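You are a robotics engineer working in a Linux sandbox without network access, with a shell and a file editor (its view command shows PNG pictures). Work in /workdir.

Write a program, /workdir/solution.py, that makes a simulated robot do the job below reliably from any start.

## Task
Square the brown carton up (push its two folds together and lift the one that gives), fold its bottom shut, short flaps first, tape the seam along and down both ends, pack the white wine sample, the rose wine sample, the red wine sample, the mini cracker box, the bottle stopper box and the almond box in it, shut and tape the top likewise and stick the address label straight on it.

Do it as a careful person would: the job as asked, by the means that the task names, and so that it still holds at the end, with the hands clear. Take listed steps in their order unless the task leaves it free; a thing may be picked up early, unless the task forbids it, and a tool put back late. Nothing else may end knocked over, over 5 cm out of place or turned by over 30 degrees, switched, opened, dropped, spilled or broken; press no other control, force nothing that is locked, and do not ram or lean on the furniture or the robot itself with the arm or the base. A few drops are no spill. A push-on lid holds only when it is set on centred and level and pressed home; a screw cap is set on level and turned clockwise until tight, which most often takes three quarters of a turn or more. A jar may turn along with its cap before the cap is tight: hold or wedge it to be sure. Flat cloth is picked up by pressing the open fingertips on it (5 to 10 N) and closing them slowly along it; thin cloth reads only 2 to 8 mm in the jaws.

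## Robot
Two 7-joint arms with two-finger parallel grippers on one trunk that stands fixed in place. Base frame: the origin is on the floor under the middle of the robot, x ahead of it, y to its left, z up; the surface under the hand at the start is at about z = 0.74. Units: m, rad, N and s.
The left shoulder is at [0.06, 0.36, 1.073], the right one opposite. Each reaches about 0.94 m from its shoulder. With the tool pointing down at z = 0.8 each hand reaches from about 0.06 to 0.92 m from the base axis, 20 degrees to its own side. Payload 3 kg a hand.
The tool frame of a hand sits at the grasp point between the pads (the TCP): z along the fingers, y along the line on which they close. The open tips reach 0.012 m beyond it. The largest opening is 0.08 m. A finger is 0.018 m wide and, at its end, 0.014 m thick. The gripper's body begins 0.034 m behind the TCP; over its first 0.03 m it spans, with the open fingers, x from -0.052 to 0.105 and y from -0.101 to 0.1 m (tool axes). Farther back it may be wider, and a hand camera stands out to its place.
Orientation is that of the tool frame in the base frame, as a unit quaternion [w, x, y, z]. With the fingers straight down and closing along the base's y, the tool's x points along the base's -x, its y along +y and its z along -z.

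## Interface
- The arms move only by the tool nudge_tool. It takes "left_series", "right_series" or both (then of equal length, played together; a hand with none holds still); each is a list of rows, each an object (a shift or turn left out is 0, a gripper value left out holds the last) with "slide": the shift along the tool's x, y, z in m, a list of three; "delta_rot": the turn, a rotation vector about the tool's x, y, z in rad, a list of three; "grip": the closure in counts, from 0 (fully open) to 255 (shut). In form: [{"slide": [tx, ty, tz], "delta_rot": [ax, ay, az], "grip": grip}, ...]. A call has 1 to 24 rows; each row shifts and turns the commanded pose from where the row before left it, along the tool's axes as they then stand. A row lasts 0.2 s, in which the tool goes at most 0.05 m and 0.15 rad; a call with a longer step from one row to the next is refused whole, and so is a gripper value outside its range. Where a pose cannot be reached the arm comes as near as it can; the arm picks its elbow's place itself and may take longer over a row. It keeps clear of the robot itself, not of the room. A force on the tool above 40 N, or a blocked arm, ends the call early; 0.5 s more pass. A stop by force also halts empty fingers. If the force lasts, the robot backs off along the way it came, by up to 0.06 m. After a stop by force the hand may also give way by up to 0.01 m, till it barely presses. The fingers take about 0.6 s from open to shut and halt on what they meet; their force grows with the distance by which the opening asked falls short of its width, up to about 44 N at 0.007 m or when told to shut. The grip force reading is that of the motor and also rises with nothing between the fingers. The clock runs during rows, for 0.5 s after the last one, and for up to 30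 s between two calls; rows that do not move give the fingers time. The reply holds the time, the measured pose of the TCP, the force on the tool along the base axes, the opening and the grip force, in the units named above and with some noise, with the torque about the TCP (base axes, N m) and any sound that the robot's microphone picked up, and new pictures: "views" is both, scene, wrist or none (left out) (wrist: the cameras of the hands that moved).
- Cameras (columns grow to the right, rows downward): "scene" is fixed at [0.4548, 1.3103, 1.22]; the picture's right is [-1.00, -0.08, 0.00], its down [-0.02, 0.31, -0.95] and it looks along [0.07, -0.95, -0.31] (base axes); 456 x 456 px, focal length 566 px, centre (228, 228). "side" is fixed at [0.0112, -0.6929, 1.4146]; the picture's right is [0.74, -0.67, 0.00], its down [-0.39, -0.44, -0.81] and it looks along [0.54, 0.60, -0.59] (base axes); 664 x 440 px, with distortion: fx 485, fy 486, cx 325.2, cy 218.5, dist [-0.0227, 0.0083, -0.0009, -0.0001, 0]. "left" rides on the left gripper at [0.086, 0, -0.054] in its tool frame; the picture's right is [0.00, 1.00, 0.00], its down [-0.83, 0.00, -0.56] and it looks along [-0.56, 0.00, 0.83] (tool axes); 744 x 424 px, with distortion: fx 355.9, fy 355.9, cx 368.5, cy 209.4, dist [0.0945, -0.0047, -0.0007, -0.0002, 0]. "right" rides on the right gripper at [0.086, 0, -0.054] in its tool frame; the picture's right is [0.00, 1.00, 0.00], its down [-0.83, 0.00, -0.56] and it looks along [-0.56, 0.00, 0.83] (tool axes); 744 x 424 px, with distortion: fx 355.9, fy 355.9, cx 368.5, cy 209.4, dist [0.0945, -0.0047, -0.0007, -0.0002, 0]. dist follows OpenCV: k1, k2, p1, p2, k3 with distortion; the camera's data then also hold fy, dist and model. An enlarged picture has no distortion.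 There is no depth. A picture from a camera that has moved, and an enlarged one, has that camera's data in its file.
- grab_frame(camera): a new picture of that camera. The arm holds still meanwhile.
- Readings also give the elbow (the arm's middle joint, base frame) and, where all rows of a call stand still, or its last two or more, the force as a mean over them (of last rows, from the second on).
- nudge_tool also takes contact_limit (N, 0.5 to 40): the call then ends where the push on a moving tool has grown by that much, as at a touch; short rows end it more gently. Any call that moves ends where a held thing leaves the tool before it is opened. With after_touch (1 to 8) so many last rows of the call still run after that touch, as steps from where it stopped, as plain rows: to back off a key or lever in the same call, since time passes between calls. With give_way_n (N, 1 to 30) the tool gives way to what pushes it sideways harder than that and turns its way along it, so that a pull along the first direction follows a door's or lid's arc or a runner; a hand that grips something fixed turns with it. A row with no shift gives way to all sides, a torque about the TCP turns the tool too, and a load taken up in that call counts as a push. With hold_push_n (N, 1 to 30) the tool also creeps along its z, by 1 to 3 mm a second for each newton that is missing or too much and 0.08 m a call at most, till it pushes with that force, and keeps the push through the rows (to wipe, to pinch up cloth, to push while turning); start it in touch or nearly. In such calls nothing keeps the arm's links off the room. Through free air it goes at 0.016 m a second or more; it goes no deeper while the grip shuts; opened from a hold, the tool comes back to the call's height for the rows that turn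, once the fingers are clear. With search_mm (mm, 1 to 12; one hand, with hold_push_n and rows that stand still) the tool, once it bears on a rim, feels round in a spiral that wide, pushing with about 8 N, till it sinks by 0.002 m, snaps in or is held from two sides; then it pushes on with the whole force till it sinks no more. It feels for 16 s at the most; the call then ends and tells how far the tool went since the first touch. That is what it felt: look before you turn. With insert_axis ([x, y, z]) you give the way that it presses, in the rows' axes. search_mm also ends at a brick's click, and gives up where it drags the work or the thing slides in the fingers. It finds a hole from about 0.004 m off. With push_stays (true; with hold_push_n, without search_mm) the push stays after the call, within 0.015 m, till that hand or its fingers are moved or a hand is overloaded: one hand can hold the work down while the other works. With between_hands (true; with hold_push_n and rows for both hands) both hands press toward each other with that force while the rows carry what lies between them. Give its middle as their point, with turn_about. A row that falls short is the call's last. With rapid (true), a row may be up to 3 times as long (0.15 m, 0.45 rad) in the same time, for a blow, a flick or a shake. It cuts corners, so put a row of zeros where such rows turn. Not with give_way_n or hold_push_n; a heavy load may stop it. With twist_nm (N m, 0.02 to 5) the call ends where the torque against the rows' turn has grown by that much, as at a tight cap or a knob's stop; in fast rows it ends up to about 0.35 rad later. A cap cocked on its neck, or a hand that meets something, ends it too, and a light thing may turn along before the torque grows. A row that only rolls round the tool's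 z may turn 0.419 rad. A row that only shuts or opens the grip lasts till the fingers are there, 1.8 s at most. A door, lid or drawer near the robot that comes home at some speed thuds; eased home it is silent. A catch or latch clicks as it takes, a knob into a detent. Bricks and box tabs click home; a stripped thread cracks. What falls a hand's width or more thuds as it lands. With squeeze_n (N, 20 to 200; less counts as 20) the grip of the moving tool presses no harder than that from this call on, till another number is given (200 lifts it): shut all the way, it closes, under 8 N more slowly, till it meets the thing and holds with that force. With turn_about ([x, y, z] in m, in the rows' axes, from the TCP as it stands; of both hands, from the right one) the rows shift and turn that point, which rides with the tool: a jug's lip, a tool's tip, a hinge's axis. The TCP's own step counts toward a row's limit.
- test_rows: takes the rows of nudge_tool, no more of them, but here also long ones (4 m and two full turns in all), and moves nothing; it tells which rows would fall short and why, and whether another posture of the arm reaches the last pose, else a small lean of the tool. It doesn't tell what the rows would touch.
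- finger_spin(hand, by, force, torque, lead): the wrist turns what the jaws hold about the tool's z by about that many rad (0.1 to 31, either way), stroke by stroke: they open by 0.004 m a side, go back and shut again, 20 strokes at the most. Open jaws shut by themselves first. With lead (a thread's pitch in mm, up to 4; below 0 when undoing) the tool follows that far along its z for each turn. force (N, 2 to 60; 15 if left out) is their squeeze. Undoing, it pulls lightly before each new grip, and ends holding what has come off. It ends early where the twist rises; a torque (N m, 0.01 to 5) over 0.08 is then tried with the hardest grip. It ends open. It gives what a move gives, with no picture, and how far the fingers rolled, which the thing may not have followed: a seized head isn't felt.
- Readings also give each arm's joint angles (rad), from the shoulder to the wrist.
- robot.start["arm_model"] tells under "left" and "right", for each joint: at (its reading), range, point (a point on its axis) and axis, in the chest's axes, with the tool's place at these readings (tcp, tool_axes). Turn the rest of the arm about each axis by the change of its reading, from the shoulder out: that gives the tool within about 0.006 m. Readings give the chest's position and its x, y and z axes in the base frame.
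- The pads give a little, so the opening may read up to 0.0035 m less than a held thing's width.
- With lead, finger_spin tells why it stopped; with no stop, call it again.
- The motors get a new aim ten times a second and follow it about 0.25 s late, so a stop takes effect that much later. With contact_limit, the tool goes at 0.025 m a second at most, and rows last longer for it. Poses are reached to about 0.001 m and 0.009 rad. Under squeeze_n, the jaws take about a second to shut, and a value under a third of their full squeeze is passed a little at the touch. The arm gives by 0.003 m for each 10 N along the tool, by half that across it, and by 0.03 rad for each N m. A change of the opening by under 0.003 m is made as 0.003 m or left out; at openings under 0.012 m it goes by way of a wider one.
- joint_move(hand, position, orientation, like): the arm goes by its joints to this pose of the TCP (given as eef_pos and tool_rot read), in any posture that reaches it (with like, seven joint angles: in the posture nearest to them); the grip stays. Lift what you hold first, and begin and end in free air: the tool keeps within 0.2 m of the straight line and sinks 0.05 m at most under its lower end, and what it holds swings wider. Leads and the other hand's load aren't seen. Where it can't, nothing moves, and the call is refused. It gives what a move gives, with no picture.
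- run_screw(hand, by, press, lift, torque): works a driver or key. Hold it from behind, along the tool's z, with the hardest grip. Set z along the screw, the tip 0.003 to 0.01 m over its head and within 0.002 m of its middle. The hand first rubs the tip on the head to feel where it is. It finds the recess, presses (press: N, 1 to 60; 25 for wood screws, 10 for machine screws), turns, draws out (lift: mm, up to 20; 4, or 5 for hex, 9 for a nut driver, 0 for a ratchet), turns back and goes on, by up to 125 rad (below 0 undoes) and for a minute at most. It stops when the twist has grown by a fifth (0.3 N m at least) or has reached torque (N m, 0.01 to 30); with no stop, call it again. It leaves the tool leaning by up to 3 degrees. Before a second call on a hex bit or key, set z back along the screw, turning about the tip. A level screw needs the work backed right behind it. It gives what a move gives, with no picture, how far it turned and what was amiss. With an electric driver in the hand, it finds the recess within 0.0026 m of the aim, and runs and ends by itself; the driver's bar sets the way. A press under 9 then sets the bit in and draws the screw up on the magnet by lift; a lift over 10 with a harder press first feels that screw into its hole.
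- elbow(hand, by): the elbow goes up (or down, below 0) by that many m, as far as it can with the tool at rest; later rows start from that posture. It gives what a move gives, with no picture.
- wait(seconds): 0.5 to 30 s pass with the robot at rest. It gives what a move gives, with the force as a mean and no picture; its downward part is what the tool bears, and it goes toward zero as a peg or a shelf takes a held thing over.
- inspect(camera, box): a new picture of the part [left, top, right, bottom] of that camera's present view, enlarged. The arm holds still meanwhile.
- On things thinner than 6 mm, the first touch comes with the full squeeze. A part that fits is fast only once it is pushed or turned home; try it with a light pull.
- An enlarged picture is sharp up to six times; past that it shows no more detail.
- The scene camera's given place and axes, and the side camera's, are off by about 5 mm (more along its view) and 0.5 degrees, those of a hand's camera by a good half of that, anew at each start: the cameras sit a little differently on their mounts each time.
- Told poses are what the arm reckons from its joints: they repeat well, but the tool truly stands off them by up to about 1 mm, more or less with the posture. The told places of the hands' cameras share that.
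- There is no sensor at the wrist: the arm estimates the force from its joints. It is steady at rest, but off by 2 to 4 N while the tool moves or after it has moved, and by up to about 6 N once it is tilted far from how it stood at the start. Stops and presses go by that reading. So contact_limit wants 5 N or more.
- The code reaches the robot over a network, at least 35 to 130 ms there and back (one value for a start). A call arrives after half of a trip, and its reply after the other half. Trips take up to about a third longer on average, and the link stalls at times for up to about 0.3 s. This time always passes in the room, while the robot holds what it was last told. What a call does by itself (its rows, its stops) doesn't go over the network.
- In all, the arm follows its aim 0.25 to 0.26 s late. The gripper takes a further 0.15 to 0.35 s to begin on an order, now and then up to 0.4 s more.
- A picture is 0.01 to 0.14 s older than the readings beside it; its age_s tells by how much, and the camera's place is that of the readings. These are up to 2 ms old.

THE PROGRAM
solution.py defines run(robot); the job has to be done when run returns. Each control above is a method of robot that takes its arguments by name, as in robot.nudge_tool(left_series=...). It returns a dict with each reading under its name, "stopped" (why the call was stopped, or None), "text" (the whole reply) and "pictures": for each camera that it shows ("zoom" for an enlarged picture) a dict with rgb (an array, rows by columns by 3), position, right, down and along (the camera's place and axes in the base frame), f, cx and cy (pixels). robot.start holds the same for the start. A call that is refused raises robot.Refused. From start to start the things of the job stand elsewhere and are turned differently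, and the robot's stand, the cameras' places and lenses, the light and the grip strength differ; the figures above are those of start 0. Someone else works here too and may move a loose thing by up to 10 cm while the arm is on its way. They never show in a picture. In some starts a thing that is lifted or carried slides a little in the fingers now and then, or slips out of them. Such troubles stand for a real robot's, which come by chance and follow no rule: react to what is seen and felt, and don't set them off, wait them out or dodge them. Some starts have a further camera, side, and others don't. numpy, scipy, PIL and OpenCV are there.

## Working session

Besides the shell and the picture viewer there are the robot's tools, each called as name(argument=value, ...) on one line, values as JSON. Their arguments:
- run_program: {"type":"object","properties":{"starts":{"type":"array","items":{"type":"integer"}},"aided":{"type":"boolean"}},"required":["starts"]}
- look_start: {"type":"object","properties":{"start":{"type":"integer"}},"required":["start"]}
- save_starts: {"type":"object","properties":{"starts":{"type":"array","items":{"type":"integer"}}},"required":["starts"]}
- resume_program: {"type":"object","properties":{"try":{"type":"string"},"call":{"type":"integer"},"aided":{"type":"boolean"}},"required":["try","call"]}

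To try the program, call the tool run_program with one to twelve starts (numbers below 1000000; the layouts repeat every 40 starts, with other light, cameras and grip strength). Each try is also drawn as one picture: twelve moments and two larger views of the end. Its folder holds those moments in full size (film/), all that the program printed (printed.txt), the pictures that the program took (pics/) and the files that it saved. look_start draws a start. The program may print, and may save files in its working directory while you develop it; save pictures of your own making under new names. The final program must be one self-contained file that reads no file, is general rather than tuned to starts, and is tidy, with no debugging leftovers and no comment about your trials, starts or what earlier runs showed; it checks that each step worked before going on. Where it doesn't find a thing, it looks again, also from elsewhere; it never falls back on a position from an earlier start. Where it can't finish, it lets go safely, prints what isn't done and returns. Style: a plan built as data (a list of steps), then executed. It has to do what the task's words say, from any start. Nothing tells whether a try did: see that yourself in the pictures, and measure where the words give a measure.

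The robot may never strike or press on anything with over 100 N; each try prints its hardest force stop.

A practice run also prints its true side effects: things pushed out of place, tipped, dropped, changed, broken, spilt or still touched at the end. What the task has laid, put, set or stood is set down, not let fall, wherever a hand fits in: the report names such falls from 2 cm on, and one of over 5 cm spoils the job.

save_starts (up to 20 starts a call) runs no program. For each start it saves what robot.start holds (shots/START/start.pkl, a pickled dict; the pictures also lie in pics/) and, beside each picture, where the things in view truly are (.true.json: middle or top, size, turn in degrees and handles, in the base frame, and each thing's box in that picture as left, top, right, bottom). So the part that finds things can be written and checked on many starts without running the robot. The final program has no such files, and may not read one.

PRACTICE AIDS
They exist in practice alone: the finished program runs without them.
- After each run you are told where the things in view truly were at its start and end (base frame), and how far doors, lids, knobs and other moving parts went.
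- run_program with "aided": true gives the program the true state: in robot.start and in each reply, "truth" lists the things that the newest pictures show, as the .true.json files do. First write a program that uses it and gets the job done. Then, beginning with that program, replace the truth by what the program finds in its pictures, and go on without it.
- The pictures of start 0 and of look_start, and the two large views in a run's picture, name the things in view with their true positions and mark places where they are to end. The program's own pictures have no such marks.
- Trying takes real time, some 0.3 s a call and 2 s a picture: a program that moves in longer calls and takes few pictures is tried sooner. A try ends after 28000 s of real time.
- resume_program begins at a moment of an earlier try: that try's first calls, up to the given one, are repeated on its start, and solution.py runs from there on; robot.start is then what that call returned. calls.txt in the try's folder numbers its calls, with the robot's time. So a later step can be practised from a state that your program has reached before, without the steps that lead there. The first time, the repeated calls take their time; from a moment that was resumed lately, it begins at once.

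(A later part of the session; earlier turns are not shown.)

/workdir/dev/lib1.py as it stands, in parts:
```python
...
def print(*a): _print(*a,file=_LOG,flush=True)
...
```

```bash
cd /workdir; f=$(find runs/120_start265 -name log.txt); grep -v "^\.\| jm \|^ *[0-9.]* [lr] " $f | cut -c1-170 | head -60; echo; grep -n "" runs/119_start260/calls.txt | sed -n '545,600p' | awk '{printf "%s %s %s; ", $1,$2,$4}'
```

```text
    CMP tape gun [ 0.691 -0.042] 247 err [9 2] -15.0 tilt 141 shape1
== tape2 1075
    carton [ 0.6083  0.122  -3.5078  0.5918 83.4657 53.4893 84.4798 62.2072] 344 0.78 [0. 0.]
    CMP box [0.608 0.122] -4 err [ 1 -1] -0.1 l88 r88 f53 b60 w90 z0.843
    drag tape gun right [ 0.669  -0.0717  0.803 ] [ 0.7065 -0.1643  0.803 ] [ 0.  0. -1.]
    CMP tape gun [ 0.717 -0.101] 258 err [1 0] 1.1 tilt 176 shape1
    drag tape gun right [ 0.7005 -0.1348  0.803 ] [ 0.6798 -0.2327  0.803 ] [ 0.  0. -1.]
    CMP tape gun [ 0.699 -0.195] 258 err [ 1 -2] 0.9 tilt 176 shape1
    NOTE turn right [ 0.6039 -0.2568] 348
    tape gun right 1 0 0 0 0.011
    CMP tape gun [ 0.698 -0.195] 258 err [ 0 -2] 0.7 tilt 176 shape1
    CMP tape gun [ 0.615 -0.26 ] 348 err [0 1] -0.0 
    tape gun right -1 0 0 0 0.014
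    CMP tape gun [ 0.615 -0.26 ] 348 err [0 1] -0.1 
    handle -1.0 [-7.4 -0.3  1.8  0.5  0. ] 0.92 [-1. -0. -1.]
    handle -5.5 [-13.2  -0.2   2.2  -1.3   0. ] 0.90 [-7. -1. -1.]
    lag 14.9
    lag 14.2
    lag 13.5
    lag 11.0
    lag 8.7
    NOTE felt -8.5
    lag 4.0
    NOTE wall 6 w0.3
    handle -7.8 [ 0.9 -0.1  1.9 -0.8  0.4] 0.70 [-8. -1. -1.]
    CMP tape gun [ 0.58  -0.456] 353 err [  -2 -419] 2.1 tilt 88
    carton [ 0.6093  0.1228 -3.3936  0.0969 90.     89.4114 90.     89.9983] 328 0.99 [0. 0.]
    CMP box [0.609 0.123] -3 err [ 0 -1] 0.0 l90 r90 f90 b90 w90 z0.843
    tape 1 [22 21 23 26 30 32 35 36 34 37 38 34] [19 18 16 16 16 17 16 16 21 27 27 31 29 30 30]
    tape -1 [49 46 45 44 61 59 58 41 36 35 33 39] [36 35 33 32 31 30 28 28 26 25 24 24 24 22 20]
== gun2 1390
== label 1390
    carton [ 0.6096  0.1231 -3.3472  0.0635 90.     88.8292 90.     90.2408] 328 0.98 [0. 0.]
    CMP box [0.61  0.123] -3 err [1 0] 0.1 l90 r90 f90 b90 w90 z0.843
    CMP label [ 0.576 -0.612] -7 err [0 0] 0.1 
== press 1452
    label skew -0.5
    LABEL [  7. -43.   2.] yaw -0.7 tilt 0
== clear 1485

545:545 1090.1 grab_frame; 546:546 1093.3 joint_move; 547:547 1093.5 grab_frame; 548:548 1093.6 grab_frame; 549:549 1095.1 nudge_tool; 550:550 1099.5 joint_move; 551:551 1103.6 joint_move; 552:552 1105.6 nudge_tool; 553:553 1111.0 nudge_tool; 554:554 1113.0 nudge_tool; 555:555 1114.8 nudge_tool; 556:556 1116.6 nudge_tool; 557:557 1121.2 joint_move; 558:558 1124.9 joint_move; 559:559 1125.0 grab_frame; 560:560 1125.1 grab_frame; 561:561 1126.6 nudge_tool; 562:562 1129.3 joint_move; 563:563 1130.5 nudge_tool; 564:564 1130.6 grab_frame; 565:565 1131.8 nudge_tool; 566:566 1131.9 grab_frame; 567:567 1134.0 nudge_tool; 568:568 1136.2 nudge_tool; 569:569 1138.2 nudge_tool; 570:570 1139.0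 nudge_tool; 571:571 1142.5 joint_move; 572:572 1144.1 nudge_tool; 573:573 1146.8 nudge_tool; 574:574 1152.2 nudge_tool; 575:575 1155.2 nudge_tool; 576:576 1156.9 elbow; 577:577 1157.0 grab_frame; 578:578 1160.6 nudge_tool; 579:579 1160.7 grab_frame; 580:580 1162.6 nudge_tool; 581:581 1168.0 nudge_tool; 582:582 1169.2 nudge_tool; 583:583 1170.0 nudge_tool; 584:584 1171.4 nudge_tool; 585:585 1172.4 nudge_tool; 586:586 1175.8 nudge_tool; 587:587 1178.1 nudge_tool; 588:588 1183.1 nudge_tool; 589:589 1187.5 nudge_tool; 590:590 1188.3 nudge_tool; 591:591 1191.1 nudge_tool; 592:592 1196.0 nudge_tool; 593:593 1200.4 nudge_tool; 594:594 1200.5 grab_frame; 595:595 1206.2 nudge_tool; 596:596 1208.6 nudge_tool; 597:597 1210.4 nudge_tool; 598:598 1213.4 nudge_tool; 599:599 1214.6 nudge_tool; 600:600 1217.4 nudge_tool; 
```

```bash
cd /workdir && sed -n '478,546p' runs/119_start260/calls.txt | awk '{printf "%s %s %s; ", $1,$2,substr($4,1,5)}'; ls runs/119_start260/film; ls runs/119_start260/pics | grep png | sort -n | tail -48 | tr '\n' ' '
```

```text
478 955.0 nudge; 479 957.4 nudge; 480 960.2 nudge; 481 964.9 wait; 482 967.1 nudge; 483 969.8 nudge; 484 969.9 grab_; 485 970.1 grab_; 486 970.4 grab_; 487 970.5 grab_; 488 970.6 grab_; 489 970.7 grab_; 490 972.4 nudge; 491 976.2 joint; 492 977.4 nudge; 493 977.5 grab_; 494 978.7 nudge; 495 978.8 grab_; 496 980.8 nudge; 497 983.0 nudge; 498 984.9 nudge; 499 986.5 nudge; 500 989.7 joint; 501 991.3 nudge; 502 993.9 nudge; 503 999.3 nudge; 504 1002.3 nudge; 505 1004.0 elbow; 506 1004.1 grab_; 507 1007.5 nudge; 508 1007.6 grab_; 509 1009.5 nudge; 510 1014.9 nudge; 511 1016.1 nudge; 512 1016.9 nudge; 513 1018.3 nudge; 514 1019.5 nudge; 515 1023.0 nudge; 516 1025.2 nudge; 517 1030.2 nudge; 518 1034.6 nudge; 519 1035.4 nudge; 520 1036.2 nudge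; 521 1039.1 nudge; 522 1043.9 nudge; 523 1045.2 nudge; 524 1046.4 nudge; 525 1048.0 nudge; 526 1051.0 joint; 527 1051.9 joint; 528 1057.1 nudge; 529 1062.5 nudge; 530 1065.4 nudge; 531 1067.2 nudge; 532 1070.2 nudge; 533 1071.4 nudge; 534 1073.4 nudge; 535 1073.5 grab_; 536 1076.6 joint; 537 1079.6 joint; 538 1082.0 joint; 539 1082.1 grab_; 540 1082.2 grab_; 541 1084.6 joint; 542 1084.7 grab_; 543 1086.9 joint; 544 1090.0 joint; 545 1090.1 grab_; 546 1093.3 joint; 00_0s.png
01_58s.png
02_97s.png
03_162s.png
04_229s.png
05_322s.png
06_452s.png
07_629s.png
08_817s.png
09_1015s.png
10_1188s.png
11_1336s.png
483_left.png 488_right.png 497_left.png 500_left.png 501_right.png 513_right.png 526_left.png 527_right.png 536_left.png 537_right.png 538_left.png 539_right.png 540_left.png 541_right.png 545_right.png 547_right.png 558_right.png 560_right.png 589_right.png 593_left.png 594_right.png 596_left.png 599_right.png 601_left.png 602_right.png 613_left.png 614_right.png 619_right.png 621_right.png 632_right.png 634_right.png 650_right.png 657_right.png 661_left.png 662_right.png 664_left.png 667_right.png 669_left.png 670_right.png 671_left.png 672_right.png 675_right.png 697_left.png 698_right.png 699_left.png 700_right.png 713_left.png 714_right.png 
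```

```bash
cd /workdir && cat > /tmp/m.py <<'EOF'
import sys
from PIL import Image
run=sys.argv[1]; n=sys.argv[2:]
im=Image.new('RGB',(1200,228*((len(n)+2)//3)))
import glob
for i,k in enumerate(n):
    im.paste(Image.open(glob.glob(f'runs/{run}/pics/{k}_*.png')[0]).resize((400,228)),(400*(i%3),228*(i//3)))
im.save('view/a.png')
EOF
python3 /tmp/m.py 119_start260 560 596 599 634 664 667
```

```text
(no output)
```

View /workdir/view/a.png

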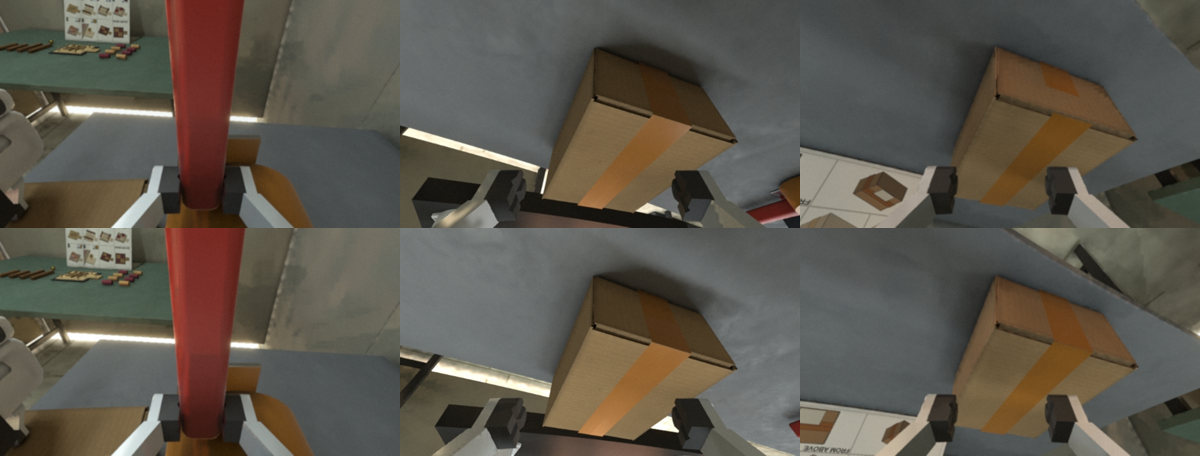

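```bash
cd /workdir && python3 tools/final.py && grep -n "#" solution.py | cut -c1-150; grep -n -i "truth\|open(\|pickle\|start [0-9]\|trial\|log(" solution.py | head; sed -n 1,30p solution.py; python3 -c "import solution; print(len(solution.PLAN))"; rm -rf __pycache__; diff dev/final_119.py solution.py
```

```text
undefined []
unused []
2458 lines; 0 over 120; longest 120
32:# ---------------------------------------------------------------- geometry
33:# Angles are in degrees unless a name says otherwise. A pose is (position, rotation matrix).
129:# ---------------------------------------------------------------- arm kinematics
140:        self.low[3] = 0.55  # the elbow is never quite stretched
215:# ---------------------------------------------------------------- moving the robot
370:# ---------------------------------------------------------------- the things of the job
488:# A colour is the range of each tone, measured from the table's own. A paint is one colour or several.
557:# ---------------------------------------------------------------- room
558:# What moves is filled with balls, each a row of x, y, z and radius.
636:# ---------------------------------------------------------------- pictures
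637:# A thing is known by its paint and its faces, which are flat and have four corners each.
826:# ---------------------------------------------------------------- finding things
828:# Two rounds of places (x, y, z, yaw, tilt) from which the left hand looks; the right hand mirrors them.
1021:        if name == GUN and last and math.dist(place.middle, last.middle) > 0.12:  # how it lies shows only from near by
1143:# ---------------------------------------------------------------- taking things and setting them down
1360:# ---------------------------------------------------------------- squaring the carton up
1361:# The flat carton's length points at the fold that gives; its bottom flaps are then on the right.
1479:    for _ in range(3):  # the folds lock if the stop is a little too high
1555:# ---------------------------------------------------------------- folding the flaps
1556:# The box's length points away from the robot, its "across" to the robot's left.
1667:# ---------------------------------------------------------------- taping
1668:# The right hand holds the gun upright from the side and draws it from the far end toward the robot.
1824:    give = np.interp(rig.squeeze(RIGHT), [24, 36], [0.003, 0])  # a weak grip yields, so the hand presses farther
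1842:        if rig.heard("rip"):  # the tape's end has stuck
1850:    slid += at(0.095, 0.0135, 0)[0][2] - rig.pose(RIGHT)[0][2]  # the roller rests on the flaps: its height tells
1877:    rig.call("elbow", hand=RIGHT, by=1.29 - rig.reading["right_elbow"][2])  # under a lower elbow the wrist flips
1887:    if tipped > 3 or rig.squeeze(RIGHT) < 23:  # in a weak grip its own weight tips the gun
1917:# ---------------------------------------------------------------- shifting the box and turning it over
2008:# ---------------------------------------------------------------- packing
2045:    if stacked and item is ITEMS[-2]:  # the middle has to stay free for the last item
2084:# ---------------------------------------------------------------- the label
2085:# The right hand pinches the label's overhanging end at its right corner.
2209:# ---------------------------------------------------------------- making room
2337:# ---------------------------------------------------------------- the plan
2390:    for hand in sorted(empty, key=lambda hand: -rig.pose(hand)[0][2]) * 2:  # one may have to wait for the other
641:    r, g, b = np.moveaxis(np.log(rgb.astype(np.float32) + 12), -1, 0)
"""Square up a flat carton, tape its bottom, pack six things, tape its top and label it."""
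import math
import re
from contextlib import suppress
from dataclasses import dataclass, field, replace
from functools import cache, partial
from itertools import product

import cv2
import numpy as np
from scipy.ndimage import correlate1d, minimum_filter1d
from scipy.optimize import least_squares
from scipy.spatial.transform import Rotation

LEFT, RIGHT = "left", "right"
HANDS = (LEFT, RIGHT)
OTHER = {LEFT: RIGHT, RIGHT: LEFT}
SIDE = {LEFT: 1.0, RIGHT: -1.0}
AHEAD, ACROSS, UP = np.eye(3)
SHOULDER = {hand: np.array([0.06, 0.36 * SIDE[hand], 0]) for hand in HANDS}
TABLE = 0.74


class Trouble(Exception):
    """A step did not do what it should."""


class Unseen(Trouble):
    """A thing was not found from anywhere."""

20
432a433,437
> def bounds(faces):
>     """The block that holds some faces."""
>     return tuple(faces.min((0, 1))), tuple(faces.max((0, 1)))
> 
> 
461c466
<     blocks = tuple((tuple(part.min((0, 1))), tuple(part.max((0, 1)))) for part in (handle, spool, nose, plate))
---
>     blocks = tuple(map(bounds, (handle, spool, nose, plate)))
465a471,478
> def tumbled_gun(slope, yaw):
>     """The tape gun known by its handle alone. With its butt propped up, the handle slopes down to the roll of tape."""
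>     rotation, middle = turn(ACROSS, slope), (0.032 + 0.003 * slope) * UP
>     bar = block_faces((-0.052, -0.012, -0.012), (0.052, 0.012, 0.012)) @ rotation.T + middle
>     top = middle + (0.12 * rotation[:, 0] + 0.03 * UP if slope else 0.008 * UP)
>     return Shape(RED, bar, (bounds(bar),), range(yaw, yaw + 180, 10), 0.1, top=top)
> 
> 
493,494c506,507
< BAR = (-0.052, -0.012, 0.02), (0.052, 0.012, 0.044)
< TUMBLED_GUN = Shape(RED, block_faces(*BAR), (BAR,), match=0.1, top=0.04 * UP)  # known by its handle alone
---
> TUMBLED_GUN = tumbled_gun(0, 0)
> PROPPED_GUNS = [tumbled_gun(slope, yaw) for slope in range(10, 61, 10) for yaw in (0, 180)]
1003a1017,1018
>         if name == GUN and not place:
>             place = self.find(views, name, PROPPED_GUNS, despite=despite + ["carton"])
1229,1230c1244,1246
<         seen, hold = eyes.places[name], first_hold(job, name, holds, goal)
<         if not hold or (name == GUN and seen.shape is not shape):
---
>         seen = eyes.places[name]
>         hold = (name != GUN or seen.shape is shape) and first_hold(job, name, holds, goal)
>         if not hold:
```

```bash
cd /workdir && cp solution.py dev/final_121.py && cp -r src dev/src_run121
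```

```text
(no output)
```

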